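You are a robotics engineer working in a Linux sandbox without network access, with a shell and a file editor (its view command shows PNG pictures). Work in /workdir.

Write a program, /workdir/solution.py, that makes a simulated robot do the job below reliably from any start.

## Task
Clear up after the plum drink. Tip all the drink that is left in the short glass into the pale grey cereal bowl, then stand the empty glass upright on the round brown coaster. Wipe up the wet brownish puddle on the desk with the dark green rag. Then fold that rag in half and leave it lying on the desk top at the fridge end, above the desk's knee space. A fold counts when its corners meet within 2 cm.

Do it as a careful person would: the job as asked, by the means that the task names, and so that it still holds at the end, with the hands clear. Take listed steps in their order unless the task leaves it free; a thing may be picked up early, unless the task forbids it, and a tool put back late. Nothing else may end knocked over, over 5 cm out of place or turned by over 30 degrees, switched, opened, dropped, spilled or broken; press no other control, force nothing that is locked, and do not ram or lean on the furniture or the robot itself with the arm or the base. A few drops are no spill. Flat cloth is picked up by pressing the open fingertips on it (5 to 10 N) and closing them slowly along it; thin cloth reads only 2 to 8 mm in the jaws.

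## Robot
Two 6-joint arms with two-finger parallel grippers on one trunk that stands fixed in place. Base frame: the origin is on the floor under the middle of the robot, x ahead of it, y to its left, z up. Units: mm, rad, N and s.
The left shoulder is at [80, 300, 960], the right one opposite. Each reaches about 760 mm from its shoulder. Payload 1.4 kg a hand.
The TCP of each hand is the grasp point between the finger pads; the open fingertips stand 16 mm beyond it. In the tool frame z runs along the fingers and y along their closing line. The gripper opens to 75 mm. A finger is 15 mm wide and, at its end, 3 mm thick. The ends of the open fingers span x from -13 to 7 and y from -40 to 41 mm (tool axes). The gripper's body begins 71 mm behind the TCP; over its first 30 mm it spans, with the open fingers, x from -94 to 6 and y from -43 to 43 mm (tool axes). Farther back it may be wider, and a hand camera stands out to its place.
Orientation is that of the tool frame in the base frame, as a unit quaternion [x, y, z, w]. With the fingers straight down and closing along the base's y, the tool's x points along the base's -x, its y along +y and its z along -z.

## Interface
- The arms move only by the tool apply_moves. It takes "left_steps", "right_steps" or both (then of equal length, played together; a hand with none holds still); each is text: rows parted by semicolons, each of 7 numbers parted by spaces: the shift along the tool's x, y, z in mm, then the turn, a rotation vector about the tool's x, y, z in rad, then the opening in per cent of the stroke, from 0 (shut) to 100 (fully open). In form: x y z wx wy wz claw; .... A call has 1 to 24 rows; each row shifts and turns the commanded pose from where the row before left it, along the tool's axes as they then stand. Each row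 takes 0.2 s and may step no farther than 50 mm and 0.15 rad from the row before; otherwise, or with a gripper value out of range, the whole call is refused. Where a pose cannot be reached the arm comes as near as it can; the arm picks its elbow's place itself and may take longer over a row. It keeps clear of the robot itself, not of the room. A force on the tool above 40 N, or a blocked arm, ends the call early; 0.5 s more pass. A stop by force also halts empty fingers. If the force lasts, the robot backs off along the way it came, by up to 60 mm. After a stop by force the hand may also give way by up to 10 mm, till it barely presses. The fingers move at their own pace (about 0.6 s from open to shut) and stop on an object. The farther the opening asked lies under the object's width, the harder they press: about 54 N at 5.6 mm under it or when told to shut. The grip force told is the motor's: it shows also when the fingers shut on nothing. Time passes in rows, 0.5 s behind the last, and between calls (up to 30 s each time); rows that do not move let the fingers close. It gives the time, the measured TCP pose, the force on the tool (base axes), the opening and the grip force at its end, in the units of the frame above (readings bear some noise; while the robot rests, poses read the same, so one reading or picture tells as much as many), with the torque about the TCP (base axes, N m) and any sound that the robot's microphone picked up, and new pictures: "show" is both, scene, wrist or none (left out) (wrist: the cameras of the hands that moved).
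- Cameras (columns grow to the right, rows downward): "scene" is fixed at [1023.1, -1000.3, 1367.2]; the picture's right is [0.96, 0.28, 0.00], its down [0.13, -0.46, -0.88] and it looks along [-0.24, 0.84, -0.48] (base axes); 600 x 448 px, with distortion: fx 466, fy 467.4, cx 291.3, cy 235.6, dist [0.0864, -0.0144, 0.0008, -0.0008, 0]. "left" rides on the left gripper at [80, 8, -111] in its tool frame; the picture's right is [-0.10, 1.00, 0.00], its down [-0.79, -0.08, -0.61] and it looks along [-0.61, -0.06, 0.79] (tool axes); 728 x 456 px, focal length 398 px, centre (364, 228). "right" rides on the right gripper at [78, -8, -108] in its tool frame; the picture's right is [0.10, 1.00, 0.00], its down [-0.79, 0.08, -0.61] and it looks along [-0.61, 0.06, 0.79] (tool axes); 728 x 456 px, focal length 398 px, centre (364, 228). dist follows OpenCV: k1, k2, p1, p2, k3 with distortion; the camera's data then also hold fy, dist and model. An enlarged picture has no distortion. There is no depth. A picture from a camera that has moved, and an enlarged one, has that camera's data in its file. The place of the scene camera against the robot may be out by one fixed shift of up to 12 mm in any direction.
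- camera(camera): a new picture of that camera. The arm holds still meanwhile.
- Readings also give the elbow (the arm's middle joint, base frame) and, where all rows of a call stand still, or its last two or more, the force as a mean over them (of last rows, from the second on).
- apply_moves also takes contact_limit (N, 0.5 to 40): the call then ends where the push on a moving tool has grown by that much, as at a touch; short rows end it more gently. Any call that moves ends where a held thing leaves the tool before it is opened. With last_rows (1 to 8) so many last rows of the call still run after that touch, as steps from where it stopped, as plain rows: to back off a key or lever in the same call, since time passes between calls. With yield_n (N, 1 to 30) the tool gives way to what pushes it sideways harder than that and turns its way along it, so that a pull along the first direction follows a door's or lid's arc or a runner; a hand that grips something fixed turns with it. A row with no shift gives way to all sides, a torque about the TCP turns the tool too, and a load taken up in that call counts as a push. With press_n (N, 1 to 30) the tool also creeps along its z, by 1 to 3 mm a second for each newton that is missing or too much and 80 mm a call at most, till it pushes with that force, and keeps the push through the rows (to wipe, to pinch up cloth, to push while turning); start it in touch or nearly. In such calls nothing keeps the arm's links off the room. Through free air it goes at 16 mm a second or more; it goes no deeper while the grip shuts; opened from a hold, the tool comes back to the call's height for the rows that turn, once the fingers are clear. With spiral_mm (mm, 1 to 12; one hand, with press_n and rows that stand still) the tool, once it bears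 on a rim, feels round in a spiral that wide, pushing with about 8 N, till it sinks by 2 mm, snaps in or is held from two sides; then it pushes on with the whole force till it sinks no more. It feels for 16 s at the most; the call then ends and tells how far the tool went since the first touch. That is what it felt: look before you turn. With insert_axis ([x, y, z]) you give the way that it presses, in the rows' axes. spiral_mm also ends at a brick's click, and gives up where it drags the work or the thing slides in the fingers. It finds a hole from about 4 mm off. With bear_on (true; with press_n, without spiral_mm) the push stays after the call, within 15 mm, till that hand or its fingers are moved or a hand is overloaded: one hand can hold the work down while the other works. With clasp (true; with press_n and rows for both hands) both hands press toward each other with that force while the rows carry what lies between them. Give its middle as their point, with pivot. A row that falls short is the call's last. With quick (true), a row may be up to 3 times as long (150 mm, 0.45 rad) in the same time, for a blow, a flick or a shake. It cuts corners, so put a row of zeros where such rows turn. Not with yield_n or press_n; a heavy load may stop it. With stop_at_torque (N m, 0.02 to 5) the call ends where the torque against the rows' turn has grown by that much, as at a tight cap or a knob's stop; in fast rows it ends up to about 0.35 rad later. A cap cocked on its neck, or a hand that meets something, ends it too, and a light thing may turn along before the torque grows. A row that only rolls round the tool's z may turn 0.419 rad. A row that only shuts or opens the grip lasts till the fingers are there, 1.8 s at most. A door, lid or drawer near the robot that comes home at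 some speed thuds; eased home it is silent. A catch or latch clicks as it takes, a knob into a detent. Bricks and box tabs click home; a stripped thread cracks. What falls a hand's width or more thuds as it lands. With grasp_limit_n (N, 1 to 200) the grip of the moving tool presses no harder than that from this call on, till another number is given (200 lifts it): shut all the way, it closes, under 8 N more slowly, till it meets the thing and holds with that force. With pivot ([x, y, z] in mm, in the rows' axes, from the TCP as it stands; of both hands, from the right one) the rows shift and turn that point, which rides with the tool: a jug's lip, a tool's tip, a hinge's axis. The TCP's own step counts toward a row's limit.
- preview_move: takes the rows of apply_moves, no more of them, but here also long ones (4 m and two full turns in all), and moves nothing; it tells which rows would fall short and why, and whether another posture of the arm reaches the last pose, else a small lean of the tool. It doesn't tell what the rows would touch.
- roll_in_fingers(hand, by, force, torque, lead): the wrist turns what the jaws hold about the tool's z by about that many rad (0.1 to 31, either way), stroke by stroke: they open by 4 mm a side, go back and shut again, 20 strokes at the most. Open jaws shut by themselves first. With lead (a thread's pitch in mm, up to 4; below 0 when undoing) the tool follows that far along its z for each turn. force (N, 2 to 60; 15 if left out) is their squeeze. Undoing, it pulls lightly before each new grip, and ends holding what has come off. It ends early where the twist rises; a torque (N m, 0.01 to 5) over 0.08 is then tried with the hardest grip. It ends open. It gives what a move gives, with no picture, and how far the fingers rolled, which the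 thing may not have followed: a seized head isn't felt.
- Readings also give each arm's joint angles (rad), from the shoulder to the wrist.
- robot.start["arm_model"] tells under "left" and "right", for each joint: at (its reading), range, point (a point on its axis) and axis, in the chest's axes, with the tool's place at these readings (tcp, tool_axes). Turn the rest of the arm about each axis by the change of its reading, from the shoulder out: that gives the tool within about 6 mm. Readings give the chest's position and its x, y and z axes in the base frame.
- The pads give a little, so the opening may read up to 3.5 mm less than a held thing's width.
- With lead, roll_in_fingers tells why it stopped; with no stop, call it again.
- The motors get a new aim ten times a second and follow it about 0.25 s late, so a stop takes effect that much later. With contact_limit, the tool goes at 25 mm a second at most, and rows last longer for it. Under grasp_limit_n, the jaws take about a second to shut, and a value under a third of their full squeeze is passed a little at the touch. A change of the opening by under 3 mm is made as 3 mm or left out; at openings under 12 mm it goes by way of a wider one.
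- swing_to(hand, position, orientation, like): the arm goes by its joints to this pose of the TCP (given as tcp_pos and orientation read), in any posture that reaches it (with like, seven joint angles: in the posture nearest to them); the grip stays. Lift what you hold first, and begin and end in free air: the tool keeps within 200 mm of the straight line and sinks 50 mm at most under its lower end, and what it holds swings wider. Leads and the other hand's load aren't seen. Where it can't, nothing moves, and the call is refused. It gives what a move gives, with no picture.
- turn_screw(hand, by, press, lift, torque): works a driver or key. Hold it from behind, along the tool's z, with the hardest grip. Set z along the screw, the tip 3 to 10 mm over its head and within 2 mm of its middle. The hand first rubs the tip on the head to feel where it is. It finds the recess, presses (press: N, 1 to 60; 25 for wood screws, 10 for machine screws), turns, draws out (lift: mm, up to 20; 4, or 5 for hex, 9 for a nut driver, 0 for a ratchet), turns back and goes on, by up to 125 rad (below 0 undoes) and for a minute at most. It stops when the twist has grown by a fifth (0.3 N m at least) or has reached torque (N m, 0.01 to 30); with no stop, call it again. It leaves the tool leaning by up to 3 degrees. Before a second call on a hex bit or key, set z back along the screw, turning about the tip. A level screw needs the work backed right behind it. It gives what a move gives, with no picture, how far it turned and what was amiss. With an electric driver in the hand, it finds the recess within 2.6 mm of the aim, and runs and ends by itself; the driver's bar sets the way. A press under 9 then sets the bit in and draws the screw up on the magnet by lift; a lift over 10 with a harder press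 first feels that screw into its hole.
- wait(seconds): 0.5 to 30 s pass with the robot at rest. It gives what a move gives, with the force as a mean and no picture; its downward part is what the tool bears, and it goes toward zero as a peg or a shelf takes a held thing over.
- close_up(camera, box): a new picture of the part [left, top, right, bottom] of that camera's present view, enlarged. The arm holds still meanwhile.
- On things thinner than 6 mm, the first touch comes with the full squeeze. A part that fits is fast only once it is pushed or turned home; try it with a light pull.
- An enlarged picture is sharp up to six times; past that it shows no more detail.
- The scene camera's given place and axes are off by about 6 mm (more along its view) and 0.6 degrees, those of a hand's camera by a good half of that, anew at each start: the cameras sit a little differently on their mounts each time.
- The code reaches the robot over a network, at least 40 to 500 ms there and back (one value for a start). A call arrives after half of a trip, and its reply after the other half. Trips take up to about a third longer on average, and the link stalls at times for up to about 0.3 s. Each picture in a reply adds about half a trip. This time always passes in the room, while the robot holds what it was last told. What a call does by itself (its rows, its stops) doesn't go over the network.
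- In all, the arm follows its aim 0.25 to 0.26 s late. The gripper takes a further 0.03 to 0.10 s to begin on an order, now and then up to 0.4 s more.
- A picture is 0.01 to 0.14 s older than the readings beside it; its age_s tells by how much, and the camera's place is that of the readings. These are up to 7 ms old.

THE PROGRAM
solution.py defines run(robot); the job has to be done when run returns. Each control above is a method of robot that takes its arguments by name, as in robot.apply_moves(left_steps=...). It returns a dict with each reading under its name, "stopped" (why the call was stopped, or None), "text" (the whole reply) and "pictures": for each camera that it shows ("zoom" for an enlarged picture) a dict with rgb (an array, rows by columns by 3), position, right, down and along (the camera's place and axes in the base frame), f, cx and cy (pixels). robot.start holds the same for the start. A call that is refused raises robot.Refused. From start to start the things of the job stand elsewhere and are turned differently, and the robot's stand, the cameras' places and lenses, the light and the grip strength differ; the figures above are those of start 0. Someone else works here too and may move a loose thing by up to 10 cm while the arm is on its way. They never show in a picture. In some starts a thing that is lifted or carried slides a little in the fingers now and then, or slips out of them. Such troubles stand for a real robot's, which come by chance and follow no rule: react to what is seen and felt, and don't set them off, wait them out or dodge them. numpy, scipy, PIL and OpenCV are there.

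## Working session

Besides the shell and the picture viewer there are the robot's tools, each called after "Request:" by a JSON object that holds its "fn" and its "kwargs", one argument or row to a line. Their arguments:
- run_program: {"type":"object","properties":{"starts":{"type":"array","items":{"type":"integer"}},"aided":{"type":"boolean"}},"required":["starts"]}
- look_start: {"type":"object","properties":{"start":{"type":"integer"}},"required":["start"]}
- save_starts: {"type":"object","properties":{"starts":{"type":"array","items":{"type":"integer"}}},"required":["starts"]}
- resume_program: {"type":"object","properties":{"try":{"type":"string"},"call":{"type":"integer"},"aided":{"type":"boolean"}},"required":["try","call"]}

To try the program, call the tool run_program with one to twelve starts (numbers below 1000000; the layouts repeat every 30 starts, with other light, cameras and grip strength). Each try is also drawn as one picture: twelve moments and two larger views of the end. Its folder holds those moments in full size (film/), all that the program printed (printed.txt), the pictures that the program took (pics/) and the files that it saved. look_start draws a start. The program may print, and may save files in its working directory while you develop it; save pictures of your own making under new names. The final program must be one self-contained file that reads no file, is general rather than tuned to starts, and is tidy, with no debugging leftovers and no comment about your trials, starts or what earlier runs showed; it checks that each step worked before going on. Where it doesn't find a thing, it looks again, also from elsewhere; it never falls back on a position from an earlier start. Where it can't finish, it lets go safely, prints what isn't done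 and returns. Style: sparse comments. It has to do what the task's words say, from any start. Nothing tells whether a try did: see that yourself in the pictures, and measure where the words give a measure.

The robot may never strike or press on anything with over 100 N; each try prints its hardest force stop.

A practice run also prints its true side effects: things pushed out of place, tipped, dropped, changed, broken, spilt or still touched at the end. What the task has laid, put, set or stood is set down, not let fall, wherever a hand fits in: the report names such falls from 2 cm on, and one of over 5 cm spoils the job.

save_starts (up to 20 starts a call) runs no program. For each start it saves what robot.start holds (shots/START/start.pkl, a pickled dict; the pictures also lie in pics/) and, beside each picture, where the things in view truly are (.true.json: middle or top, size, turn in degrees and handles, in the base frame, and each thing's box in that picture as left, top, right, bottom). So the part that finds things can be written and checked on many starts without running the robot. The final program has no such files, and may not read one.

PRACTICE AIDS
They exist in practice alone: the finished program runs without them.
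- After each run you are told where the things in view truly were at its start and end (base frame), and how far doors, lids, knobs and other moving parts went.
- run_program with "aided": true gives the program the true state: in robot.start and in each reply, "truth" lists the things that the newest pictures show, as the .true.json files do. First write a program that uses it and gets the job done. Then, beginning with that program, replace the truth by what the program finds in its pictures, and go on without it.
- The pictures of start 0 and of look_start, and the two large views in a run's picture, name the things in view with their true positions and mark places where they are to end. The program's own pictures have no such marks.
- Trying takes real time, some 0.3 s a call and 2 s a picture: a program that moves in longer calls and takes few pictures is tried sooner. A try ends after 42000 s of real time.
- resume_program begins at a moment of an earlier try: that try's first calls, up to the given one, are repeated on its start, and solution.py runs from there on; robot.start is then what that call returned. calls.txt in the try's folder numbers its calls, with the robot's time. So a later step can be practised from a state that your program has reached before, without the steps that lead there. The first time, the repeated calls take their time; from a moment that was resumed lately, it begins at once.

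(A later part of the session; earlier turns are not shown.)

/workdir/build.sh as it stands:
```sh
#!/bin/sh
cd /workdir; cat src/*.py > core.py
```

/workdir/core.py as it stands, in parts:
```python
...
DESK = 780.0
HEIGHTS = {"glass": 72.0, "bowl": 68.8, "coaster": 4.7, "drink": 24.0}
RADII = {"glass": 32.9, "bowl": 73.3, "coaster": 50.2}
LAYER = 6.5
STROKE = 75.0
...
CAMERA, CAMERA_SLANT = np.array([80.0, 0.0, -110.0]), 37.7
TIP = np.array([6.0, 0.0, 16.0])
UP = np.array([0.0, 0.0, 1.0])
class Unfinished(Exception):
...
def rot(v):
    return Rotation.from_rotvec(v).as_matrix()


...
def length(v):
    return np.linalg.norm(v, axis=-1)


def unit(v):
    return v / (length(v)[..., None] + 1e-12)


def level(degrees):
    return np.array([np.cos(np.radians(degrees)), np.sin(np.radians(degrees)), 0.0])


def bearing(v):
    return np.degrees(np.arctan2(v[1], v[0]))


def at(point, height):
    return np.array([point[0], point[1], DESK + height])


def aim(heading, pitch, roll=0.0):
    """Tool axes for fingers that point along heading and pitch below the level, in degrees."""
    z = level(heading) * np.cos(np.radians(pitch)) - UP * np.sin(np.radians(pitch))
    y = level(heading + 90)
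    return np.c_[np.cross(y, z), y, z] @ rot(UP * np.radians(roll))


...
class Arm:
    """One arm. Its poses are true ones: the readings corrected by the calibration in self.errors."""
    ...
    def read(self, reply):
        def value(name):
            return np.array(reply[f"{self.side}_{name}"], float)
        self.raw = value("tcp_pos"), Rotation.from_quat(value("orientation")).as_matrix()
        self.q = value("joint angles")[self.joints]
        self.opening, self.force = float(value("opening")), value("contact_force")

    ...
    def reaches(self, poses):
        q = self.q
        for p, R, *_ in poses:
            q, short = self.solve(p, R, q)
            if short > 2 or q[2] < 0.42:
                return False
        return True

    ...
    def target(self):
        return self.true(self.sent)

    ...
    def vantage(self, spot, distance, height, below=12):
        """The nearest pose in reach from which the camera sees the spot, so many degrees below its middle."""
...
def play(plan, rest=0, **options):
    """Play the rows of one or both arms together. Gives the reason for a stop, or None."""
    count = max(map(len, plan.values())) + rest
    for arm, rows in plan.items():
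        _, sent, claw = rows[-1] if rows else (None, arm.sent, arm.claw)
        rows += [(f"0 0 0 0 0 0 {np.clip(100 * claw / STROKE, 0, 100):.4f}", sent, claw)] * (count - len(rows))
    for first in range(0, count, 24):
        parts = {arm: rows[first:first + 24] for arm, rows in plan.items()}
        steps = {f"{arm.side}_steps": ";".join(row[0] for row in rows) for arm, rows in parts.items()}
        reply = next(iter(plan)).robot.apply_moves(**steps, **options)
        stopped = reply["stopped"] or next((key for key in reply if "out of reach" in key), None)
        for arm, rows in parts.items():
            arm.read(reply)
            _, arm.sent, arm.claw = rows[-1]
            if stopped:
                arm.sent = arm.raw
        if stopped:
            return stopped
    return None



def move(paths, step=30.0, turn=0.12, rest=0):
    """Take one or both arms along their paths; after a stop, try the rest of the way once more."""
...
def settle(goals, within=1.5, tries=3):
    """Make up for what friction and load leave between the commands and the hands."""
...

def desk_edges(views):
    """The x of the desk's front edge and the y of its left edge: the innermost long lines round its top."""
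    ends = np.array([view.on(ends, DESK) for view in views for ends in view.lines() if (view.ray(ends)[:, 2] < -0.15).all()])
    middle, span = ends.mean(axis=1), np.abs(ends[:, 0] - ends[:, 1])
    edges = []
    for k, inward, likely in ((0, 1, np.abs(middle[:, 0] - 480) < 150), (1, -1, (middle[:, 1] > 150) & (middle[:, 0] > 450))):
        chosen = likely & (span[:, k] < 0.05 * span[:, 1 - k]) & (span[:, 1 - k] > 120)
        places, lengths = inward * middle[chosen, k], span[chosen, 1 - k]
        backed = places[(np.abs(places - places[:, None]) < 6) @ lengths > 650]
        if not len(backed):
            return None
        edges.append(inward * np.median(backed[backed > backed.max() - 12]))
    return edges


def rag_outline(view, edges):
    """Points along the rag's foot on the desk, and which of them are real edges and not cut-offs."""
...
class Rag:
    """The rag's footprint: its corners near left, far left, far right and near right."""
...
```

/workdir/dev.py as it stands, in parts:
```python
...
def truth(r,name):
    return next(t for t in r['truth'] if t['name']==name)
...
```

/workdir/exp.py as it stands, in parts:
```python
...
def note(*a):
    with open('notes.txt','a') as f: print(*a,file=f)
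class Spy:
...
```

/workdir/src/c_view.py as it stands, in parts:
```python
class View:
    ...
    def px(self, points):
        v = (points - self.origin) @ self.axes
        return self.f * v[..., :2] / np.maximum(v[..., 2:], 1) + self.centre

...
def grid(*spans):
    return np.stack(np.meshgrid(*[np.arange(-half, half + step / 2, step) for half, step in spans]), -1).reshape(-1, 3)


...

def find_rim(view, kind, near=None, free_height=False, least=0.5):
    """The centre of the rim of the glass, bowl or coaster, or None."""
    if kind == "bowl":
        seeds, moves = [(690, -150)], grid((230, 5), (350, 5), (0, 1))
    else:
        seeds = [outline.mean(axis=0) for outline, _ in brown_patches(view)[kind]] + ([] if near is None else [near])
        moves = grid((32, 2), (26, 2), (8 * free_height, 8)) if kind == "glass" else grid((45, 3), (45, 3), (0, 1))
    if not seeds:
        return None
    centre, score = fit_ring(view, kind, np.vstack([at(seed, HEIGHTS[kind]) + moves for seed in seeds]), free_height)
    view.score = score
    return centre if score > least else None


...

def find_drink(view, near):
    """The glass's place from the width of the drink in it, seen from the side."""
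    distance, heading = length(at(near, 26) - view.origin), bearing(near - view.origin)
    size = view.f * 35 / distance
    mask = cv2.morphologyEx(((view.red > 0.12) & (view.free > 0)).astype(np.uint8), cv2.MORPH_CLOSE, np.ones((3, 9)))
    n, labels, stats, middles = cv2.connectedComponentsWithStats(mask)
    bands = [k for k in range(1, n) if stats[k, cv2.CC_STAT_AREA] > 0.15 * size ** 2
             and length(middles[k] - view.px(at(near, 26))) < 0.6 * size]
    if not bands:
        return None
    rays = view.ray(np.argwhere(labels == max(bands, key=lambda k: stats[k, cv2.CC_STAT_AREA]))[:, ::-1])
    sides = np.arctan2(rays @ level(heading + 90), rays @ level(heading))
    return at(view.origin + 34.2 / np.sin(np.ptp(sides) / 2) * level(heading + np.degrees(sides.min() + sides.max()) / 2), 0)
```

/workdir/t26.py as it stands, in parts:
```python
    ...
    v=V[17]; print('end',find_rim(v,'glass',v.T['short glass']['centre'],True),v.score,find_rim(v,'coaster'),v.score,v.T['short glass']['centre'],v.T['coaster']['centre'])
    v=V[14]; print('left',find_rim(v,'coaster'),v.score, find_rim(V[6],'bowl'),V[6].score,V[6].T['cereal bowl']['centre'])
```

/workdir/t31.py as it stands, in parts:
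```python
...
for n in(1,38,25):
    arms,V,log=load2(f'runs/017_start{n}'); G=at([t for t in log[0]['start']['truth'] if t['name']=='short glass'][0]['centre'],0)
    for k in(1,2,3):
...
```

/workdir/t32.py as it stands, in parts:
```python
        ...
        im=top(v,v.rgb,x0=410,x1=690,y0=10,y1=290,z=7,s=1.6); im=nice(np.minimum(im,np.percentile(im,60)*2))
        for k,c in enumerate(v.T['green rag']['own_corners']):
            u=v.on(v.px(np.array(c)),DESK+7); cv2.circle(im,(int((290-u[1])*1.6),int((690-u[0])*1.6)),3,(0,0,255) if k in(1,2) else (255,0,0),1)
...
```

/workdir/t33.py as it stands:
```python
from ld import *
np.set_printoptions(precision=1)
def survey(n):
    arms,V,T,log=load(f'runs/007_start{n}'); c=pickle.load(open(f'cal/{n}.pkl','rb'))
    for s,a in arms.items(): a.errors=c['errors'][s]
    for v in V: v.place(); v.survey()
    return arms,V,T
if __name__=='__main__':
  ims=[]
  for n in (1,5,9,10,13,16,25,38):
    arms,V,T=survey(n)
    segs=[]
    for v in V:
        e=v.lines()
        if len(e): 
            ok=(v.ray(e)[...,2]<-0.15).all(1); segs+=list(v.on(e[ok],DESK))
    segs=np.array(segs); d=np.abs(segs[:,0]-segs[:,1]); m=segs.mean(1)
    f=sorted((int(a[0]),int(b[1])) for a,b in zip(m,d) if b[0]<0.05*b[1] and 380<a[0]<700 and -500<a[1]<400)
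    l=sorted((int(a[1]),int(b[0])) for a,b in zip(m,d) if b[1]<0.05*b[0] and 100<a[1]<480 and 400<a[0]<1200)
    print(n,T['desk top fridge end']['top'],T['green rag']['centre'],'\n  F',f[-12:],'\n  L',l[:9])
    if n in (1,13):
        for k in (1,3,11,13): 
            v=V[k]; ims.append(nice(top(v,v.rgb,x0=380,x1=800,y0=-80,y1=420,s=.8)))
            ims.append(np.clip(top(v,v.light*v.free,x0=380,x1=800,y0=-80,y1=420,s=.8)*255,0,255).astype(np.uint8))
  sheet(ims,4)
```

```bash
cd /workdir; python3 - <<'E'
s=open('src/e_rag.py').read()
s=s.replace("    for k, inward, likely in ((0, 1, np.abs(middle[:, 0] - 480) < 150), (1, -1, (middle[:, 1] > 150) & (middle[:, 0] > 450))):\n        chosen = likely &",
"    for k, inward, likely in ((0, 1, (480, 0)), (1, -1, (750, 320))):\n        chosen = (np.abs(middle[:, :2] - likely) < np.roll((150, 330), k)).all(axis=1) &")
open('src/e_rag.py','w').write(s)
E
cat > src/f_job.py <<'E'


# x, y, z, heading, pitch and roll of the poses from which the desk is first seen
LOOKOUTS = {
    "right": [(430, -320, 1010, 0, 72, 0), (450, -380, 960, 25, 66, -20), (500, -330, 930, 0, 50, 0), (520, -320, 980, 5, 58, 40),
              (470, -300, 1040, 15, 62, 0), (520, -200, 980, 25, 60, -35), (470, -120, 990, 30, 66, 0)],
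    "left": [(420, 250, 1010, -10, 72, 0), (480, 140, 980, -15, 58, -40), (430, 20, 980, -40, 70, -20), (450, 120, 920, -20, 66, 0),
             (470, 60, 980, -35, 62, 35), (450, 170, 1030, -25, 62, 0), (500, 200, 960, -30, 65, 50)],
}
# how far short of the glass's middle, at what pitch and how high the hand takes it, from near to far
GRASPS = [(8, 28, 50), (8, 26, 54), (8, 24, 56), (10, 22, 58), (12, 21, 59), (15, 20, 60)]


class Desk:
    """The two arms and what they know of the desk."""

    def __init__(self, robot):
        self.robot = robot
        self.right, self.left = self.arms = Arm(robot, "right"), Arm(robot, "left")
        self.places, self.edges, self.puddle = {}, None, None

    @staticmethod
    def lookouts(arm):
        return [(np.array(pose[:3], float), aim(*pose[3:])) for pose in LOOKOUTS[arm.side]]

    @staticmethod
    def rise(arm):
        """The start of a path that clears the things on the desk."""
        p, R = arm.target
        if p[2] > DESK + 130:
            return []
        return next(([pose] for back in (0, 20, 40, 60, 80) for pose in [(at(p - back * unit(at(p, 0) - arm.shoulder), 140), R)]
                     if arm.reaches([pose])), [])

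    def park(self, *arms):
        move({arm: self.rise(arm) + self.lookouts(arm)[:1] for arm in arms})

    def look(self, arm, pose):
        move({arm: self.rise(arm) + [pose]}, rest=5)
        return arm.look()

    def survey(self):
        move({arm: [(at(arm.pose[0], 220), arm.pose[1], STROKE)] for arm in self.arms})
        views = {arm: [] for arm in self.arms}
        for poses in zip(*map(self.lookouts, self.arms)):
            move({arm: [pose] for arm, pose in zip(self.arms, poses)}, step=35, turn=0.13, rest=5)
            for arm in self.arms:
                views[arm].append(arm.look())
        self.places = calibrate(views)
        self.edges = desk_edges(views[self.right] + views[self.left])
        if self.edges is None:
            raise Unfinished("the desk's edges were not found")
        found = [rag_outline(view, self.edges) for view in views[self.left]]
        found = [points[real] for points, real in filter(None, found) if real.sum() > 100]
        if found:
            self.places["rag"] = Rag(np.vstack(found)).middle
        self.park(*self.arms)

    def locate(self, arm, kind, distance, height):
        """Where the glass, bowl or coaster stands now: seen from close by, after a search if it has gone."""
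        lookouts = self.lookouts(arm)
        for _ in range(12):
            last = self.places.pop(kind, None)
            if last is None and not lookouts:
                break
            view = self.look(arm, lookouts.pop(0) if last is None else arm.vantage(last, distance, height))
            spot = find_rim(view, kind, last, free_height=kind == "glass", least=0.4)
            if spot is not None:
                self.places[kind] = at(spot, 0)
                if last is not None and length(self.places[kind] - last) < 40:
                    return spot
        raise Unfinished(f"the {kind} was not found")


class Glass:
    """The right hand's work with the glass. The left hand's camera watches the bowl and the coaster."""

    def __init__(self, desk):
        self.desk, self.arm = desk, desk.right
        self.full, self.mouth, self.upright = True, None, None

    def held(self):
        return 55 < self.arm.opening < 73.5

    def take(self):
        arm = self.arm
        for _ in range(6):
            rim = self.desk.locate(arm, "glass", *((290, 190) if self.full else (230, 210)))
            floor, heading = max(rim[2] - DESK - HEIGHTS["glass"], 0) * (not self.full), bearing(rim - arm.shoulder)

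            def grasp(spot, short, pitch, height):
                return at(spot - short * level(heading), height + min(floor, 6)), aim(heading, pitch)
            plan = next((plan for plan in GRASPS if arm.reaches([grasp(rim, *plan)])), None)
            too_far = plan is None
            if too_far:
                plan = next((plan for short in range(16, 27) for plan in [(short, *GRASPS[-1][1:])] if arm.reaches([grasp(rim, *plan)])), None)
                if plan is None:
                    raise Unfinished("the glass stands out of reach")
            p, R = grasp(rim, *plan)
            before = p - 70 * level(heading)
            move({arm: [(before + 70 * UP, R, STROKE), (before + 12 * UP, R)]}, rest=2)
            settle({arm: (before, R)})
            if self.full:
                play({arm: []}, rest=2)
                spot = find_drink(arm.look(), rim)
                if spot is None or length(spot - at(rim, 0)) > 15:
                    continue
                p, R = grasp(rim + np.outer(level(heading + 90), level(heading + 90)) @ (spot - rim), *plan)
                settle({arm: (p - 70 * level(heading), R)})
                rim = at(spot, HEIGHTS["glass"])
            move({arm: [(p, R)]}, step=10, rest=2)
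            move({arm: [(p, R, 0)]}, rest=1)
            if self.held() and not too_far:
                here, axes = arm.pose
                self.mouth, self.upright = axes.T @ (at(rim, HEIGHTS["glass"] + min(floor, 6)) - here), axes
                self.mouth[1] = 0
                return
            if self.held():
                p = p - 35 * level(heading)
                move({arm: [(p, R)]}, step=6, rest=2)
                self.desk.places["glass"] = at(rim - 35 * level(heading), 0)
            move({arm: [(p, R, STROKE)]}, rest=1)
            move({arm: [(p - 60 * level(heading) + 15 * UP, R)]}, step=10)
        raise Unfinished("the glass could not be grasped")

    def facing(self, heading):
        """The hand's axes with the glass upright."""
        return rot(UP * np.radians(heading - bearing(self.upright[:, 2]))) @ self.upright

    def over(self, spot, height):
        """The hand's pose with the glass's foot this high over a spot."""
        R = self.facing(bearing(spot - self.arm.shoulder))
        return at(spot, height + HEIGHTS["glass"]) - R @ self.mouth, R

    def tipped(self, bowl, side, back, tilt):
        """The hand's pose with the glass tilted toward one side and its lip over the bowl."""
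        heading = bearing(bowl - self.arm.shoulder)
        tip = rot(np.radians(tilt) * np.cross(UP, level(side)))
        swing = rot(UP * np.radians(heading - bearing((tip @ self.facing(0))[:, 2])))
        R = swing @ tip @ self.facing(0)
        lip = bowl + 5 * swing @ level(side) - (back + 0.75 * max(0, 40 - tilt)) * level(heading)
        return at(lip - R @ self.mouth - min(1, tilt / 50) * RADII["glass"] * swing @ tip @ level(side), 140 + max(0, 40 - tilt)), R

    def pour(self):
        arm, desk = self.arm, self.desk
        bowl = at(desk.locate(desk.left, "bowl", 380, 280), 0)
        p, R = arm.target
        back = unit(arm.shoulder - at(p, 0))
        move({arm: [(p + 30 * UP + 10 * back, R), (at(p + 60 * back, 180), R)]}, step=15)
        for _ in range(4):
            ways = [(side, back) for side in range(60, 91, 5) for back in (0, 10, 20)] + [(90, 30), (90, 40)]
            way = next((way for way in ways if arm.reaches([self.tipped(bowl, *way, tilt) for tilt in (0, 20, 40, 55, 70, 85, 100, 110)])), None)
            if way is None:
                raise Unfinished("the bowl stands out of reach")
            move({arm: [self.tipped(bowl, *way, tilt) for tilt in (0, 20, 35)]}, step=15, turn=0.07, rest=2)
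            settle({arm: self.tipped(bowl, *way, 35)}, within=3)
            spot = find_rim(desk.left.look(), "bowl", least=0.25)
            if not self.held():
                return
            if spot is not None and length(at(spot, 0) - bowl) < 15:
                break
            move({arm: [self.tipped(bowl, way[0], way[1] + 40, 0)]}, step=15, turn=0.07)
            bowl = at(desk.locate(desk.left, "bowl", 380, 280), 0)
        else:
            raise Unfinished("the bowl would not stay in its place")
        most = max(tilt for tilt in range(110, 126, 2) if tilt == 110 or arm.reaches([self.tipped(bowl, *way, t) for t in (70, 100, tilt)]))
        # A brisk turn keeps the drink from running down the glass's side.
        move({arm: [self.tipped(bowl, *way, tilt) for tilt in np.linspace(35, most, int((most - 35) / 7.5) + 2)[1:]]}, step=40, turn=0.149, rest=15)
        move({arm: [self.tipped(bowl, way[0], way[1] + 30 * (1 - tilt / most), tilt) for tilt in (90, 65, 40, 20, 0)]}, step=20, turn=0.14, rest=3)
        if self.held():
            p, R = arm.pose
            self.full = find_drink(arm.look(), p + R @ self.mouth, p[2] - DESK - 50) is not None

    def stand(self):
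        arm, desk = self.arm, self.desk
        coaster = at(desk.locate(desk.left, "coaster", 340, 260), 0)
        for _ in range(4):
            p, R = self.over(coaster, 70)
            move({arm: [(at(arm.target[0], max(arm.target[0][2] - DESK, 130)), arm.target[1]), (at(p, 150), R), (p, R)]}, step=20, rest=2)
            spot = find_rim(desk.left.look(), "coaster", coaster, least=0.3)
            if spot is not None and length(at(spot, 0) - coaster) < 12:
                break
            coaster = at(desk.locate(desk.left, "coaster", 340, 260), 0)
        move({arm: [self.over(coaster, 30)]}, step=10, rest=1)
        settle({arm: self.over(coaster, 21)})
        p, R = self.over(coaster, 2)
        move({arm: [(p, R)]}, step=5, rest=2)
        move({arm: [(p, R, STROKE)]}, rest=1)
        move({arm: [(p + 70 * UP - 25 * unit(at(p, 0) - arm.shoulder), R)]}, step=8)
        desk.places["glass"] = coaster
        desk.park(desk.left)
        rim = desk.locate(arm, "glass", 230, 210)
        spot = find_rim(arm.look(), "coaster", coaster, least=0.3)
        return length(at(rim, 0) - (coaster if spot is None else at(spot, 0))) < 15

    def clear_away(self):
        for _ in range(4):
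            self.take()
            for _ in range(3):
                if self.full and self.held():
                    self.pour()
            if self.held() and self.stand():
                self.desk.park(self.arm)
                return
        raise Unfinished("the glass does not stand on the coaster")


class Cloth:
    """The work with the rag. It lies doubled, with its open side toward the fridge."""

    def __init__(self, desk):
        self.desk, self.right, self.left = desk, desk.right, desk.left

    def find(self):
        desk, arm = self.desk, self.left
        lookouts, seen = desk.lookouts(arm), []
        for _ in range(12):
            last = desk.places.pop("rag", None)
            if last is None and not lookouts:
                break
            view = desk.look(arm, lookouts.pop(0) if last is None else arm.vantage(last, 150 + 30 * len(seen), 330 + 25 * len(seen), below=9))
            points, real = rag_outline(view, desk.edges) or (None, np.zeros(0, bool))
            if real.sum() < 100:
                continue
            rag = Rag(points[real])
            desk.places["rag"] = rag.middle
            if last is not None and (real.mean() > 0.7 or len(seen) > 1):
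                return rag
            seen.append(rag)
        raise Unfinished("the rag was not found")

    def slide(self, rag, path):
        """Press the open fingertips on the rag and take it through these middles and turns."""
        arm, bias = self.left, bearing(np.mean([middle for middle, _ in path], axis=0) - self.left.shoulder) - (rag.turn + path[-1][1]) / 2

        def pose(middle, turn, height=0):
            R = aim(bias + turn, pitch)
            return at(middle, height) - R @ TIP, R, STROKE
        for pitch in range(68, 39, -4):
            if arm.reaches([pose(rag.middle, rag.turn, 50)] + [pose(*stop, 50) for stop in path]):
                break
        move({arm: [pose(rag.middle, rag.turn, 70), pose(rag.middle, rag.turn, 28)]}, rest=1)
        settle({arm: pose(rag.middle, rag.turn, 25)}, within=3)
        move({arm: [pose(rag.middle, rag.turn)]}, step=5)
        grip = at(arm.pose[0] + arm.pose[1] @ TIP, 0) - rag.middle
        move({arm: [pose(middle + grip, turn) for middle, turn in path]}, step=12, rest=1)
        middle, turn = path[-1]
        lag = middle + grip - at(arm.pose[0] + arm.pose[1] @ TIP, 0)
        move({arm: [pose(middle + grip + lag, turn)]}, step=10, rest=1)
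        move({arm: [pose(middle + grip + 0.3 * lag, turn, 20), pose(middle + grip, turn, 60)]}, step=10)
        self.desk.places["rag"] = middle

    def room(self, middle, half=92):
        """The place nearest to this one where the rag is on the desk and clear of the bowl and the coaster."""
        spots = middle + grid((120, 5), (120, 5), (0, 1))
        free = (spots[:, 0] > self.desk.edges[0] + half + 8) & (spots[:, 1] < self.desk.edges[1] - half - 20)
        for kind, radius in (("bowl", 58), ("coaster", 60)):
            free &= length(np.maximum(np.abs(spots - self.desk.places[kind])[:, :2] - half, 0)) > radius
        return spots[np.argmin(length(spots - middle) + 1000 * ~free)]

    def wet(self):
        """Points of the desk that are still wet."""
        desk = self.desk
        view = desk.look(self.left, self.left.vantage(desk.places["puddle"], 170, 270))
        things = [(desk.places["coaster"], 62), (desk.places["bowl"], 80)]
        open_desk = np.all([length(view.ground - spot) > radius for spot, radius in things], axis=0)
        open_desk &= (view.ground[..., 0] > desk.edges[0] + 5) & (length(view.ground - desk.places["puddle"]) < 130)
        rag = rag_outline(view, desk.edges)
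        if rag is not None:
            cover = cv2.fillConvexPoly(np.zeros(open_desk.shape, np.uint8), cv2.convexHull(view.px(rag[0] + LAYER * UP).astype(np.int32)), 1)
            open_desk &= cv2.dilate(cover, np.ones((15, 15))) == 0
        blobs = view.blobs(open_desk & (view.red > 0.06) & (view.blue < -0.05) & (view.light > 0.4), least=25)
        return view.ground[np.any(blobs, axis=0)] if blobs else np.zeros((0, 3))

    def wipe(self):
        desk = self.desk
        if "puddle" not in desk.places:
            raise Unfinished("the puddle was not found")
        middle = desk.places["puddle"]
        for _ in range(4):
            strokes = [(0, -20), (20, 25), (20, -20), (-20, 25), (-20, -20), (0, 25), (0, -20)]
            self.slide(self.find(), [(self.room(middle + (*stroke, 0)), 0) for stroke in strokes] + [(self.room(at((middle[0], middle[1] + 170), 0)), 0)])
            wet = self.wet()
            if len(wet) < 60:
                return
            middle = wet.mean(axis=0)
        raise Unfinished("some of the puddle is left")

    def place(self):
        """Lay the rag square to the desk where both hands reach its corners."""
        for _ in range(4):
            rag = self.find()
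            goal = self.room(at((self.desk.edges[0] + 115, min(122, self.desk.edges[1] - 140)), 0))
            if length(rag.middle - goal) < 9 and abs(rag.turn) < 4:
                break
            self.slide(rag, [(goal, 0)])
        return rag

    def edge_view(self, rag):
        arm = self.left
        middle = rag.corners[:2].mean(axis=0)
        for pitch in range(72, 50, -3):
            R = aim(rag.turn - 85, pitch)
            pose = at(middle + 105 * level(rag.turn + 95), 155) - R @ CAMERA, R, STROKE
            if arm.reaches([pose]):
                break
        return self.desk.look(arm, pose)

    def top_corners(self, rag):
        self.edge_view(rag)
        return rag.corners[:2]

    def turn_over(self, rag, tops):
        pass

    def fold(self):
        rag = self.place()
        self.turn_over(rag, self.top_corners(rag))
        rag = self.find()
        self.top_corners(rag)
        self.desk.park(*self.desk.arms)


def run(robot):
    desk = Desk(robot)
    try:
        desk.survey()
        Glass(desk).clear_away()
        cloth = Cloth(desk)
        cloth.wipe()
        cloth.fold()
    except Unfinished as why:
        print("Not done:", why)
E
python3 - <<'E'
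s=open('/workdir/src/c_view.py').read()
s=s.replace("def find_drink(view, near):","def find_drink(view, near, floor=0.0):").replace("length(at(near, 26) - view.origin), bearing","length(at(near, floor + 26) - view.origin), bearing").replace("view.px(at(near, 26))","view.px(at(near, floor + 26))")
open('/workdir/src/c_view.py','w').write(s)
E
cat > devrun.py <<'E'
"""development wrapper: logs calls, method results and the truth"""
import pickle, functools, traceback, time as _t
import core
from core import *
np.set_printoptions(suppress=True,linewidth=220,precision=1)
def note(*a):
    with open('notes.txt','a') as f: print(*a,file=f)
class Spy:
    def __init__(s,robot):
        s.r=robot; s.start=robot.start; s.Refused=robot.Refused; s.log=[dict(start=robot.start)]; s.last=robot.start
        s.truth={t['name']:t for t in robot.start.get('truth') or []}
    def __getattr__(s,n):
        def f(**kw):
            r=getattr(s.r,n)(**kw); s.log.append(dict(call=n,kw=kw,r=r))
            if 'time' in r: s.last=r
            s.truth.update({t['name']:t for t in r.get('truth') or []})
            if r['stopped']: note('  STOP',len(s.log)-1,r['stopped'][:170])
            for k in r:
                if 'out of reach' in k: note('  REACH',len(s.log)-1,k[:6],r[k][:140])
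                if 'sound' in k or 'hear' in k or 'micro' in k: note('  SOUND',len(s.log)-1,k,r[k])
            return r
        return f
    def save(s): pickle.dump(s.log,open('log.pkl','wb'))
SPY=None
NAMES={'glass':'short glass','bowl':'cereal bowl','coaster':'coaster','rag':'green rag'}
def true(kind):
    t=SPY.truth.get(NAMES[kind]); return None if t is None else np.array(t['centre'])
def short(x):
    if isinstance(x,Rag): return f'Rag{x.corners[:,:2].round().astype(int).tolist()} turn {x.turn:.0f} w {x.width:.0f} d {x.depth:.0f}'
    if isinstance(x,Arm): return x.side
    if isinstance(x,View): return x.arm.side+'view'
    if isinstance(x,np.ndarray): return str(x).replace('\n','') if x.size<13 else f'array{x.shape}'
    if isinstance(x,(list,tuple)): return '('+','.join(map(short,x))+')' if len(x)<4 else f'list{len(x)}'
    if isinstance(x,float): return f'{x:.1f}'
    return str(x)[:60] if not hasattr(x,'desk') and not isinstance(x,Desk) else ''
def own():
    t=SPY.truth.get('green rag')
    if not t: return ''
    c=np.array(t['own_corners']); return f"own {c.astype(int).tolist()} gaps {length(c[0]-c[1]):.0f} {length(c[2]-c[3]):.0f} open {t['lies_open']} top {t['top_z']}"
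def trace(owner,name,extra=None):
    if not hasattr(owner,name): return
    f=getattr(owner,name)
    @functools.wraps(f)
    def g(*a,**k):
        r=f(*a,**k); note(f'[{len(SPY.log)-1} t{SPY.last["time"]:.0f}]',name,' '.join(map(short,a)),'->',short(r),extra(r,*a) if extra else ''); return r
    setattr(owner,name,g)
def hand(a): return f'p {a.pose[0]} open {a.opening} F {a.force}'
def watch():
    cal=core.calibrate
    def calibrate(views):
        r=cal(views); SPY.log[0]['errors']={a.side:a.errors for a in views}; note('places',r,'true',[true(k) for k in NAMES])
        trace(core,'find_rim',lambda r,v,kind,*a:f'score {getattr(v,"score",0):.2f} true {true(kind)}'); return r
    core.calibrate=calibrate
    trace(core,'desk_edges'); trace(core,'find_drink',lambda *a:f'true {true("glass")}')
    for n in('take','pour','stand'): trace(Glass,n,lambda r,g,*a:f'{hand(g.arm)} mouth {g.mouth} full {g.full} true {true("glass")} tilt {SPY.truth.get("short glass",{}).get("tilt")}')
    for n in('find','top_corners','turn_over','scoop','mend','lay'): trace(Cloth,n,lambda *a:own())
    for n in('slide','wet','wipe','place','fold'): trace(Cloth,n)
def go(robot,main=None):
    global SPY
    SPY=Spy(robot); watch()
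    try: (main or core.run)(SPY)
    except Exception: note(traceback.format_exc()); print('CRASH',traceback.format_exc()[-400:])
    finally: SPY.save()
E
cat > solution.py <<'E'
import sys; sys.path.insert(0,'/workdir')
import devrun
def run(robot): devrun.go(robot)
E
./build.sh; python3 -c "
import devrun
from t33 import *
for n in (13,1,38): print(desk_edges(survey(n)[1]))"
```

```text
[np.float64(490.8191041686427), np.float64(325.13731983611103)]
[np.float64(440.9706197562552), np.float64(326.20128579551925)]
[np.float64(440.86446180634084), np.float64(324.5734314715878)]
```

Request:
{"fn": "run_program", "kwargs": {
  "starts": [0,2,7,10],
  "aided": true
}}

```text
start 0: the program ran to its end; ended at 196 s after 97 calls; force stops 0; side effects: none; picture: runs/019_start0/film.png
truly, at the start (base frame, mm): short glass middle [819.0, -266.0, 816.0], turned -33.0 degrees; cereal bowl middle [760.0, -90.0, 814.0], turned -41.0 degrees; coaster middle [566.0, -218.0, 783.0], turned -69.0 degrees; green rag middle [553.0, 209.0, 787.0], its own corners [[446.0, 281.0, 783.0], [449.0, 266.0, 790.0], [626.0, 300.0, 790.0], [625.0, 303.0, 783.0]], 53% lying open; wide desk drawer middle [652.0, -76.0, 670.0], slid to 0.0 (shut 0.0, open 340.0)
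truly, at the end (base frame, mm): short glass middle [562.0, -220.0, 822.0], turned -26.0 degrees; cereal bowl middle [760.0, -90.0, 814.0], turned -41.0 degrees; coaster middle [566.0, -218.0, 783.0], turned -69.0 degrees; green rag middle [560.0, 132.0, 787.0], its own corners [[466.0, 217.0, 783.0], [467.0, 201.0, 790.0], [642.0, 214.0, 790.0], [641.0, 217.0, 783.0]], 52% lying open
truly, parts that move: wide desk drawer slides from 0 (shut) to 340 (open) mm: 0 at the start, 0 to 0 on the way, 0 at the end; chair seat turns from 0 (shut) to 360 (open) degrees: 0 at the start, 0 to 0 on the way, 0 at the end

start 2: the program ran to its end; ended at 207 s after 113 calls; force stops 0; side effects: none; picture: runs/019_start2/film.png
truly, at the start (base frame, mm): short glass middle [782.0, -198.0, 816.0], turned 110.0 degrees; cereal bowl middle [728.0, -30.0, 814.0], turned -43.0 degrees; coaster middle [513.0, -217.0, 783.0], turned 114.0 degrees; green rag middle [553.0, 209.0, 787.0], its own corners [[446.0, 281.0, 783.0], [449.0, 266.0, 790.0], [626.0, 300.0, 790.0], [625.0, 303.0, 783.0]], 53% lying open; wide desk drawer middle [652.0, -76.0, 670.0], slid to 0.0 (shut 0.0, open 340.0)
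truly, at the end (base frame, mm): short glass middle [518.0, -216.0, 822.0], turned 114.0 degrees; cereal bowl middle [729.0, -41.0, 814.0], turned -62.0 degrees; coaster middle [513.0, -217.0, 783.0], turned 114.0 degrees; green rag middle [563.0, 118.0, 787.0], its own corners [[474.0, 209.0, 783.0], [474.0, 194.0, 790.0], [648.0, 195.0, 790.0], [647.0, 198.0, 783.0]], 51% lying open; desk top fridge end top [790.0, -90.0, 780.0], turned -90.0 degrees
truly, parts that move: wide desk drawer slides from 0 (shut) to 340 (open) mm: 0 at the start, 0 to 0 on the way, 0 at the end; chair seat turns from 0 (shut) to 360 (open) degrees: 0 at the start, 0 to 0 on the way, 0 at the end

start 7: the program ran to its end; ended at 199 s after 101 calls; force stops 0; side effects: none; picture: runs/019_start7/film.png
truly, at the start (base frame, mm): short glass middle [641.0, -296.0, 816.0], turned -56.0 degrees; cereal bowl middle [717.0, -120.0, 814.0], turned -87.0 degrees; coaster middle [491.0, -341.0, 783.0], turned 156.0 degrees; green rag middle [553.0, 159.0, 787.0], its own corners [[446.0, 231.0, 783.0], [449.0, 216.0, 790.0], [626.0, 250.0, 790.0], [625.0, 253.0, 783.0]], 53% lying open; desk top fridge end top [790.0, -140.0, 780.0], turned -90.0 degrees; wide desk drawer middle [652.0, -126.0, 670.0], slid to 0.0 (shut 0.0, open 340.0)
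truly, at the end (base frame, mm): short glass middle [547.0, -316.0, 820.0], turned -46.0 degrees; cereal bowl middle [719.0, -123.0, 814.0], turned -86.0 degrees; coaster middle [492.0, -340.0, 783.0], turned 156.0 degrees; green rag middle [553.0, 159.0, 787.0], its own corners [[446.0, 231.0, 783.0], [449.0, 216.0, 790.0], [626.0, 250.0, 790.0], [625.0, 253.0, 783.0]], 53% lying open; desk top fridge end top [790.0, -140.0, 780.0], turned -90.0 degrees; wide desk drawer middle [652.0, -126.0, 670.0], slid to 0.0 (shut 0.0, open 340.0)
truly, parts that move: wide desk drawer slides from 0 (shut) to 340 (open) mm: 0 at the start, 0 to 0 on the way, 0 at the end; chair seat turns from 0 (shut) to 360 (open) degrees: 0 at the start, 0 to 0 on the way, 0 at the end; top desk drawer slides from 0 (shut) to 340 (open) mm: 0 at the start, 0 to 0 on the way, 0 at the end
Not done: the glass was not found

start 10: the program ran to its end; ended at 97 s after 59 calls; force stops 0; side effects: glass is still touched; picture: runs/019_start10/film.png
truly, at the start (base frame, mm): short glass middle [762.0, -409.0, 816.0], turned -149.0 degrees; cereal bowl middle [659.0, -160.0, 814.0], turned -177.0 degrees; coaster middle [518.0, -395.0, 783.0], turned 114.0 degrees; green rag middle [553.0, 159.0, 787.0], its own corners [[446.0, 231.0, 783.0], [449.0, 216.0, 790.0], [626.0, 250.0, 790.0], [625.0, 253.0, 783.0]], 53% lying open; desk top fridge end top [790.0, -140.0, 780.0], turned -90.0 degrees; top desk drawer middle [656.0, -719.0, 672.0], slid to 0.0 (shut 0.0, open 340.0)
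truly, at the end (base frame, mm): short glass middle [762.0, -409.0, 816.0], turned -149.0 degrees; cereal bowl middle [659.0, -160.0, 814.0], turned -177.0 degrees; coaster middle [518.0, -395.0, 783.0], turned 114.0 degrees; green rag middle [553.0, 159.0, 787.0], its own corners [[446.0, 231.0, 783.0], [449.0, 216.0, 790.0], [626.0, 250.0, 790.0], [625.0, 253.0, 783.0]], 53% lying open; desk top fridge end top [790.0, -140.0, 780.0], turned -90.0 degrees; blue rag middle [843.0, -671.0, 804.0], its own corners [[834.0, -634.0, 783.0], [784.0, -736.0, 783.0], [915.0, -715.0, 786.0], [817.0, -562.0, 783.0]], 31% lying open; wide desk drawer middle [652.0, -126.0, 670.0], slid to 0.0 (shut 0.0, open 340.0); top desk drawer middle [656.0, -719.0, 672.0], slid to 0.0 (shut 0.0, open 340.0); tea bag middle [1000.0, -716.0, 791.0], turned -90.0 degrees; saucer middle [1000.0, -740.0, 790.0], turned -90.0 degrees
truly, parts that move: top desk drawer slides from 0 (shut) to 340 (open) mm: 0 at the start, 0 to 0 on the way, 0 at the end; wide desk drawer slides from 0 (shut) to 340 (open) mm: 0 at the start, 0 to 0 on the way, 0 at the end
Not done: the bowl was not found
```

```bash
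cd /workdir; for n in 0 2 7 10; do echo "== $n"; cut -c1-260 runs/019_start$n/notes.txt | head -48; done
```

```text
== 0
places {'glass': array([ 822.9, -271.7,  780. ]), 'coaster': array([ 570.9, -222.5,  780. ]), 'bowl': array([763.7, -95.9, 780. ]), 'puddle': array([555.6,  14.8, 780. ])} true [array([ 819., -266.,  816.]), array([760., -90., 814.]), array([ 566., -218.,  783
[22 t27] desk_edges list14 -> (447.0,314.9) 
[25 t47] find_rim rightview glass [ 822.9 -271.7  780. ] -> [ 823.8 -269.6  853.4] score 0.79 true [ 819. -266.  816.]
[29 t53] find_drink rightview [ 823.8 -269.6  853.4] -> [ 829.3 -269.8  780. ] true [ 819. -266.  816.]
[31 t58] take  -> None p [ 807.4 -270.5  834.6] open 65.9 F [0.5 0.2 0.9] mouth [-23.8   0.   14.6] full True true [ 819. -266.  816.] tilt 0
[33 t61] find_rim leftview bowl [763.7 -95.9 780. ] -> [762.2 -95.6 848.8] score 0.66 true [760. -90. 814.]
[40 t75] find_rim leftview bowl -> [761.7 -94.1 848.8] score 0.54 true [760. -90. 814.]
[44 t87] find_drink rightview [ 706.7 -109.9  981.1] 133.4 -> None true [ 698. -108.  945.]
[44 t87] pour  -> None p [ 686.1 -116.3  963.4] open 65.8 F [ 7.4  1.7 -2.5] mouth [-23.8   0.   14.6] full False true [ 698. -108.  945.] tilt 2
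[46 t90] find_rim leftview coaster [ 570.9 -222.5  780. ] -> [ 572.5 -224.   784.7] score 0.63 true [ 566. -218.  783.]
[48 t94] find_rim leftview coaster [ 572.5 -224.   780. ] -> [ 572.5 -224.   784.7] score 0.64 true [ 566. -218.  783.]
[58 t112] find_rim rightview glass [ 572.5 -224.   780. ] -> [ 566.2 -225.6  858.2] score 0.96 true [ 562. -220.  822.]
[59 t112] find_rim rightview coaster [ 572.5 -224.   780. ] -> [ 569.2 -224.   784.7] score 0.53 true [ 566. -218.  783.]
[59 t112] stand  -> True p [ 461.7 -241.5  928.2] open 75.0 F [-3.8 -0.5 -1.6] mouth [-23.8   0.   14.6] full False true [ 562. -220.  822.] tilt 0
[62 t117] find  -> Rag[[453, 275], [628, 298], [663, 136], [486, 106]] turn 7 w 177 d 169 own [[446, 281, 783], [449, 266, 790], [626, 300, 790], [625, 303, 783]] gaps 17 8 open 0.53 top 793.0
[70 t141] slide  Rag[[453, 275], [628, 298], [663, 136], [486, 106]] turn 7 w 177 d 169 list8 -> None 
[72 t145] wet  -> [] 
[72 t145] wipe  -> None 
[74 t148] find  -> Rag[[462, 266], [638, 276], [657, 109], [483, 93]] turn 3 w 177 d 171 own [[456, 269, 783], [458, 254, 790], [636, 273, 790], [635, 276, 783]] gaps 17 8 open 0.53 top 793.0
[80 t160] slide  Rag[[462, 266], [638, 276], [657, 109], [483, 93]] turn 3 w 177 d 171 (([562. 122. 780.],0)) -> None 
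[82 t164] find  -> Rag[[472, 216], [644, 214], [660, 50], [482, 44]] turn -1 w 172 d 168 own [[466, 219, 783], [467, 204, 790], [642, 215, 790], [642, 218, 783]] gaps 17 8 open 0.52 top 792.0
[88 t175] slide  Rag[[472, 216], [644, 214], [660, 50], [482, 44]] turn -1 w 172 d 168 (([562. 122. 780.],0)) -> None 
[90 t178] find  -> Rag[[472, 213], [646, 212], [661, 48], [481, 41]] turn -0 w 174 d 168 own [[466, 217, 783], [467, 201, 790], [642, 214, 790], [641, 217, 783]] gaps 17 8 open 0.52 top 792.0
[90 t178] place  -> Rag[[472, 213], [646, 212], [661, 48], [481, 41]] turn -0 w 174 d 168 
[92 t183] top_corners  Rag[[472, 213], [646, 212], [661, 48], [481, 41]] turn -0 w 174 d 168 -> [[472.1 212.7 780. ] [646.  212.2 780. ]] own [[466, 217, 783], [467, 201, 790], [642, 214, 790], [641, 217, 783]] gaps 17 8 open 0.52 top 792.0
[92 t183] turn_over  Rag[[472, 213], [646, 212], [661, 48], [481, 41]] turn -0 w 174 d 168 [[472.1 212.7 780. ] [646.  212.2 780. ]] -> None own [[466, 217, 783], [467, 201, 790], [642, 214, 790], [641, 217, 783]] gaps 17 8 open 0.52 top 792.0
[94 t188] find  -> Rag[[472, 212], [647, 211], [661, 47], [480, 41]] turn -1 w 174 d 167 own [[466, 217, 783], [467, 201, 790], [642, 214, 790], [641, 217, 783]] gaps 17 8 open 0.52 top 792.0
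[96 t192] top_corners  Rag[[472, 212], [647, 211], [661, 47], [480, 41]] turn -1 w 174 d 167 -> [[472.2 212.3 780. ] [646.6 210.6 780. ]] own [[466, 217, 783], [467, 201, 790], [642, 214, 790], [641, 217, 783]] gaps 17 8 open 0.52 top 792.0
[97 t196] fold  -> None 
== 2
places {'bowl': array([734.3, -25.3, 780. ]), 'coaster': array([ 520.6, -212.3,  780. ]), 'glass': array([ 789.3, -193.5,  780. ]), 'puddle': array([558.3,  25.5, 780. ])} true [array([ 782., -198.,  816.]), array([728., -30., 814.]), array([ 513., -217.,  783
[22 t24] desk_edges list14 -> (449.7,326.7) 
[25 t44] find_rim rightview glass [ 789.3 -193.5  780. ] -> [ 791.3 -192.4  852.9] score 0.79 true [ 782. -198.  816.]
[29 t49] find_drink rightview [ 791.3 -192.4  852.9] -> [ 794.5 -190.9  780. ] true [ 782. -198.  816.]
[31 t52] take  -> None p [ 788.4 -191.9  836.3] open 67.1 F [ 0.6 -0.8  1.5] mouth [-16.8   0.   -0.6] full True true [ 780. -197.  816.] tilt 1
[33 t55] find_rim leftview bowl [734.3 -25.3 780. ] -> [732.9 -25.2 848.8] score 0.70 true [728. -30. 814.]
[40 t69] find_rim leftview bowl -> [ 916.4 -315.8  848.8] score 0.39 true [725. -30. 814.]
[43 t73] find_rim leftview bowl [732.9 -25.2 780. ] -> [731.5 -26.2 848.8] score 0.49 true [726. -32. 814.]
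[46 t79] find_rim leftview bowl -> [ 914.7 -323.2  848.8] score 0.38 true [726. -32. 814.]
[49 t84] find_rim leftview bowl [731.5 -26.2 780. ] -> [739.6 -37.8 848.8] score 0.42 true [729. -41. 814.]
[54 t91] find_rim leftview bowl -> [735.5 -36.6 848.8] score 0.54 true [729. -41. 814.]
[58 t102] find_drink rightview [685.  -55.5 981.4] 135.6 -> None true [676. -60. 931.]
[58 t102] pour  -> None p [679.8 -58.  965.6] open 66.2 F [ 7.1  1.6 -2.2] mouth [-16.8   0.   -0.6] full False true [676. -60. 931.] tilt 3
[60 t106] find_rim leftview coaster [ 520.6 -212.3  780. ] -> [ 520.2 -211.5  784.7] score 0.72 true [ 513. -217.  783.]
[62 t110] find_rim leftview coaster [ 520.2 -211.5  780. ] -> [ 520.2 -211.5  784.7] score 0.70 true [ 513. -217.  783.]
[72 t126] find_rim rightview glass [ 520.2 -211.5  780. ] -> [ 526.6 -210.5  857.7] score 0.92 true [ 518. -216.  822.]
[73 t126] find_rim rightview coaster [ 520.2 -211.5  780. ] -> [ 518.9 -212.   784.7] score 0.50 true [ 513. -217.  783.]
[73 t126] stand  -> True p [ 410.1 -232.5  922.8] open 75.0 F [-3.3 -0.7 -1.2] mouth [-16.8   0.   -0.6] full False true [ 518. -216.  822.] tilt 0
[76 t131] find  -> Rag[[453, 283], [630, 308], [665, 143], [487, 113]] turn 8 w 179 d 171 own [[446, 281, 783], [449, 266, 790], [626, 300, 790], [625, 303, 783]] gaps 17 8 open 0.53 top 793.0
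[84 t154] slide  Rag[[453, 283], [630, 308], [665, 143], [487, 113]] turn 8 w 179 d 171 list8 -> None 
[86 t157] wet  -> [] 
[86 t157] wipe  -> None 
[88 t160] find  -> Rag[[467, 278], [647, 291], [660, 117], [487, 104]] turn 4 w 181 d 175 own [[460, 274, 783], [462, 258, 790], [641, 274, 790], [640, 277, 783]] gaps 18 8 open 0.52 top 793.0
[94 t172] slide  Rag[[467, 278], [647, 291], [660, 117], [487, 104]] turn 4 w 181 d 175 (([564.7 122.  780. ],0)) -> None 
[96 t175] find  -> Rag[[484, 226], [656, 220], [662, 44], [483, 57]] turn -2 w 172 d 172 own [[478, 222, 783], [478, 207, 790], [653, 203, 790], [653, 206, 783]] gaps 17 8 open 0.52 top 792.0
[104 t188] slide  Rag[[484, 226], [656, 220], [662, 44], [483, 57]] turn -2 w 172 d 172 (([564.7 122.  780. ],0)) -> None 
[106 t192] find  -> Rag[[480, 215], [654, 207], [661, 38], [482, 41]] turn -2 w 174 d 171 own [[474, 209, 783], [474, 194, 790], [648, 195, 790], [647, 198, 783]] gaps 17 8 open 0.51 top 792.0
[106 t192] place  -> Rag[[480, 215], [654, 207], [661, 38], [482, 41]] turn -2 w 174 d 171 
[108 t195] top_corners  Rag[[480, 215], [654, 207], [661, 38], [482, 41]] turn -2 w 174 d 171 -> [[480.1 214.6 780. ] [654.3 207.2 780. ]] own [[474, 209, 783], [474, 194, 790], [648, 195, 790], [647, 198, 783]] gaps 17 8 open 0.51 top 792.0
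[108 t195] turn_over  Rag[[480, 215], [654, 207], [661, 38], [482, 41]] turn -2 w 174 d 171 [[480.1 214.6 780. ] [654.3 207.2 780. ]] -> None own [[474, 209, 783], [474, 194, 790], [648, 195, 790], [647, 198, 783]] gaps 17 8 open 0.51 top 792.0
[110 t200] find  -> Rag[[480, 211], [654, 213], [661, 37], [482, 40]] turn 0 w 174 d 173 own [[474, 209, 783], [474, 194, 790], [648, 195, 790], [647, 198, 783]] gaps 17 8 open 0.51 top 792.0
[112 t204] top_corners  Rag[[480, 211], [654, 213], [661, 37], [482, 40]] turn 0 w 174 d 173 -> [[480.5 211.4 780. ] [654.3 212.8 780. ]] own [[474, 209, 783], [474, 194, 790], [648, 195, 790], [647, 198, 783]] gaps 17 8 open 0.51 top 792.0
[113 t207] fold  -> None 
== 7
places {'glass': array([ 632.1, -301.3,  780. ]), 'coaster': array([ 481.1, -347.5,  780. ]), 'bowl': array([ 708.9, -125.5,  780. ]), 'puddle': array([541.9, -34.6, 780. ])} true [array([ 641., -296.,  816.]), array([ 717., -120.,  814.]), array([ 491., -341.
[22 t29] desk_edges list14 -> (432.0,265.5) 
[25 t48] find_rim rightview glass [ 632.1 -301.3  780. ] -> [ 630.4 -301.1  853. ] score 0.76 true [ 641. -296.  816.]
[29 t54] find_drink rightview [ 630.4 -301.1  853. ] -> [ 628.9 -301.4  780. ] true [ 641. -296.  816.]
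[31 t59] take  -> None p [ 618.9 -300.9  827.6] open 67.7 F [-4.4 -0.4  2.8] mouth [-26.2   0.   -2.8] full True true [ 641. -295.  816.] tilt 0
[33 t63] find_rim leftview bowl [ 708.9 -125.5  780. ] -> [ 706.  -124.6  848.8] score 0.67 true [ 717. -120.  814.]
[40 t78] find_rim leftview bowl -> [ 896.2 -474.6  848.8] score 0.32 true [ 717. -120.  814.]
[43 t83] find_rim leftview bowl [ 706.  -124.6  780. ] -> [ 707.  -123.7  848.8] score 0.48 true [ 717. -120.  814.]
[46 t89] find_rim leftview bowl -> [ 707.2 -123.8  848.8] score 0.51 true [ 717. -120.  814.]
[50 t102] find_drink rightview [ 652.2 -138.3  973.3] 118.9 -> None true [ 667. -132.  920.]
[50 t102] pour  -> None p [ 642.6 -141.4  948.9] open 66.3 F [ 5.1  0.7 -1. ] mouth [-26.2   0.   -2.8] full False true [ 667. -132.  920.] tilt 6
[52 t106] find_rim leftview coaster [ 481.1 -347.5  780. ] -> [ 482.8 -348.8  784.7] score 0.57 true [ 491. -341.  783.]
[54 t111] find_rim leftview coaster [ 482.8 -348.8  780. ] -> [ 483.1 -348.6  784.7] score 0.58 true [ 491. -341.  783.]
[64 t130] find_rim rightview glass [ 482.8 -348.8  780. ] -> [ 500.  -349.7  858.5] score 0.80 true [ 510. -344.  822.]
[65 t130] find_rim rightview coaster [ 482.8 -348.8  780. ] -> [ 479.1 -346.7  784.7] score 0.48 true [ 491. -341.  783.]
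[65 t130] stand  -> False p [ 368.2 -336.7  920.3] open 75.0 F [-3.4  0.4 -2. ] mouth [-26.2   0.   -2.8] full False true [ 510. -344.  822.] tilt 0
[67 t133] find_rim rightview glass [ 500.  -349.7  780. ] -> [ 500.  -348.9  858.5] score 0.86 true [ 510. -344.  822.]
[72 t144] take  -> None p [ 489.7 -346.3  836.1] open 67.3 F [-3.   0.1  1.6] mouth [-24.3   0.   -1. ] full False true [ 512. -342.  822.] tilt 0
[74 t149] find_rim leftview coaster [ 482.8 -348.8  780. ] -> [ 482.8 -347.2  784.7] score 0.50 true [ 492. -340.  783.]
  STOP 75 stopped in row 5 (right hand): the held thing left the tool; the commanded pose is now the measured one
[77 t153] find_rim leftview coaster [ 482.8 -347.2  780. ] -> [ 483.3 -346.9  784.7] score 0.51 true [ 491. -339.  783.]
[87 t173] find_rim rightview glass [ 482.8 -347.2  780. ] -> None score 0.05 true [ 547. -316.  820.]
[89 t176] find_rim rightview glass None -> None score 0.00 true [ 547. -316.  820.]
[91 t180] find_rim rightview glass None -> None score 0.00 true [ 547. -316.  820.]
[93 t184] find_rim rightview glass None -> None score 0.00 true [ 547. -316.  820.]
[95 t187] find_rim rightview glass None -> None score 0.07 true [ 547. -316.  820.]
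[97 t191] find_rim rightview glass None -> None score 0.04 true [ 547. -316.  820.]
[99 t195] find_rim rightview glass None -> None score 0.05 true [ 547. -316.  820.]
[101 t198] find_rim rightview glass None -> None score 0.11 true [ 547. -316.  820.]
== 10
places {'glass': array([ 753.7, -421. ,  780. ]), 'bowl': array([ 651.9, -171.4,  780. ]), 'coaster': array([ 510. , -405.9,  780. ]), 'puddle': array([544.4, -38.2, 780. ])} true [array([ 762., -409.,  816.]), array([ 659., -160.,  814.]), array([ 518., -395.
[22 t24] desk_edges list14 -> (434.6,267.5) 
[25 t45] find_rim rightview glass [ 753.7 -421.   780. ] -> [ 753.5 -422.2  853.1] score 0.78 true [ 762. -409.  816.]
[31 t51] find_drink rightview [ 753.5 -422.2  853.1] -> [ 758.4 -421.1  780. ] true [ 762. -409.  816.]
[35 t57] take  -> None p [ 747.4 -418.4  833.8] open 68.6 F [-4.7  0.6  2.2] mouth [-21.3   0.    1.6] full True true [ 762. -409.  816.] tilt 0
[37 t61] find_rim leftview bowl [ 651.9 -171.4  780. ] -> None score 0.33 true [ 659. -160.  814.]
[39 t64] find_rim leftview bowl None -> [ 652.3 -167.9  848.8] score 0.69 true [ 659. -160.  814.]
[41 t68] find_rim leftview bowl [ 652.3 -167.9  780. ] -> None score 0.34 true [ 659. -160.  814.]
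[43 t72] find_rim leftview bowl None -> [ 664.8 -172.2  848.8] score 0.55 true [ 659. -160.  814.]
[45 t75] find_rim leftview bowl [ 664.8 -172.2  780. ] -> None score 0.32 true [ 659. -160.  814.]
[47 t78] find_rim leftview bowl None -> [ 670.  -174.5  848.8] score 0.45 true [ 659. -160.  814.]
[49 t80] find_rim leftview bowl [ 670.  -174.5  780. ] -> None score 0.33 true [ 659. -160.  814.]
[51 t83] find_rim leftview bowl None -> None score 0.15 true [ 659. -160.  814.]
[53 t87] find_rim leftview bowl None -> None score 0.29 true [ 659. -160.  814.]
[55 t90] find_rim leftview bowl None -> None score 0.36 true [ 659. -160.  814.]
[57 t93] find_rim leftview bowl None -> [ 656.1 -169.6  848.8] score 0.60 true [ 659. -160.  814.]
[59 t97] find_rim leftview bowl [ 656.1 -169.6  780. ] -> None score 0.33 true [ 659. -160.  814.]
```

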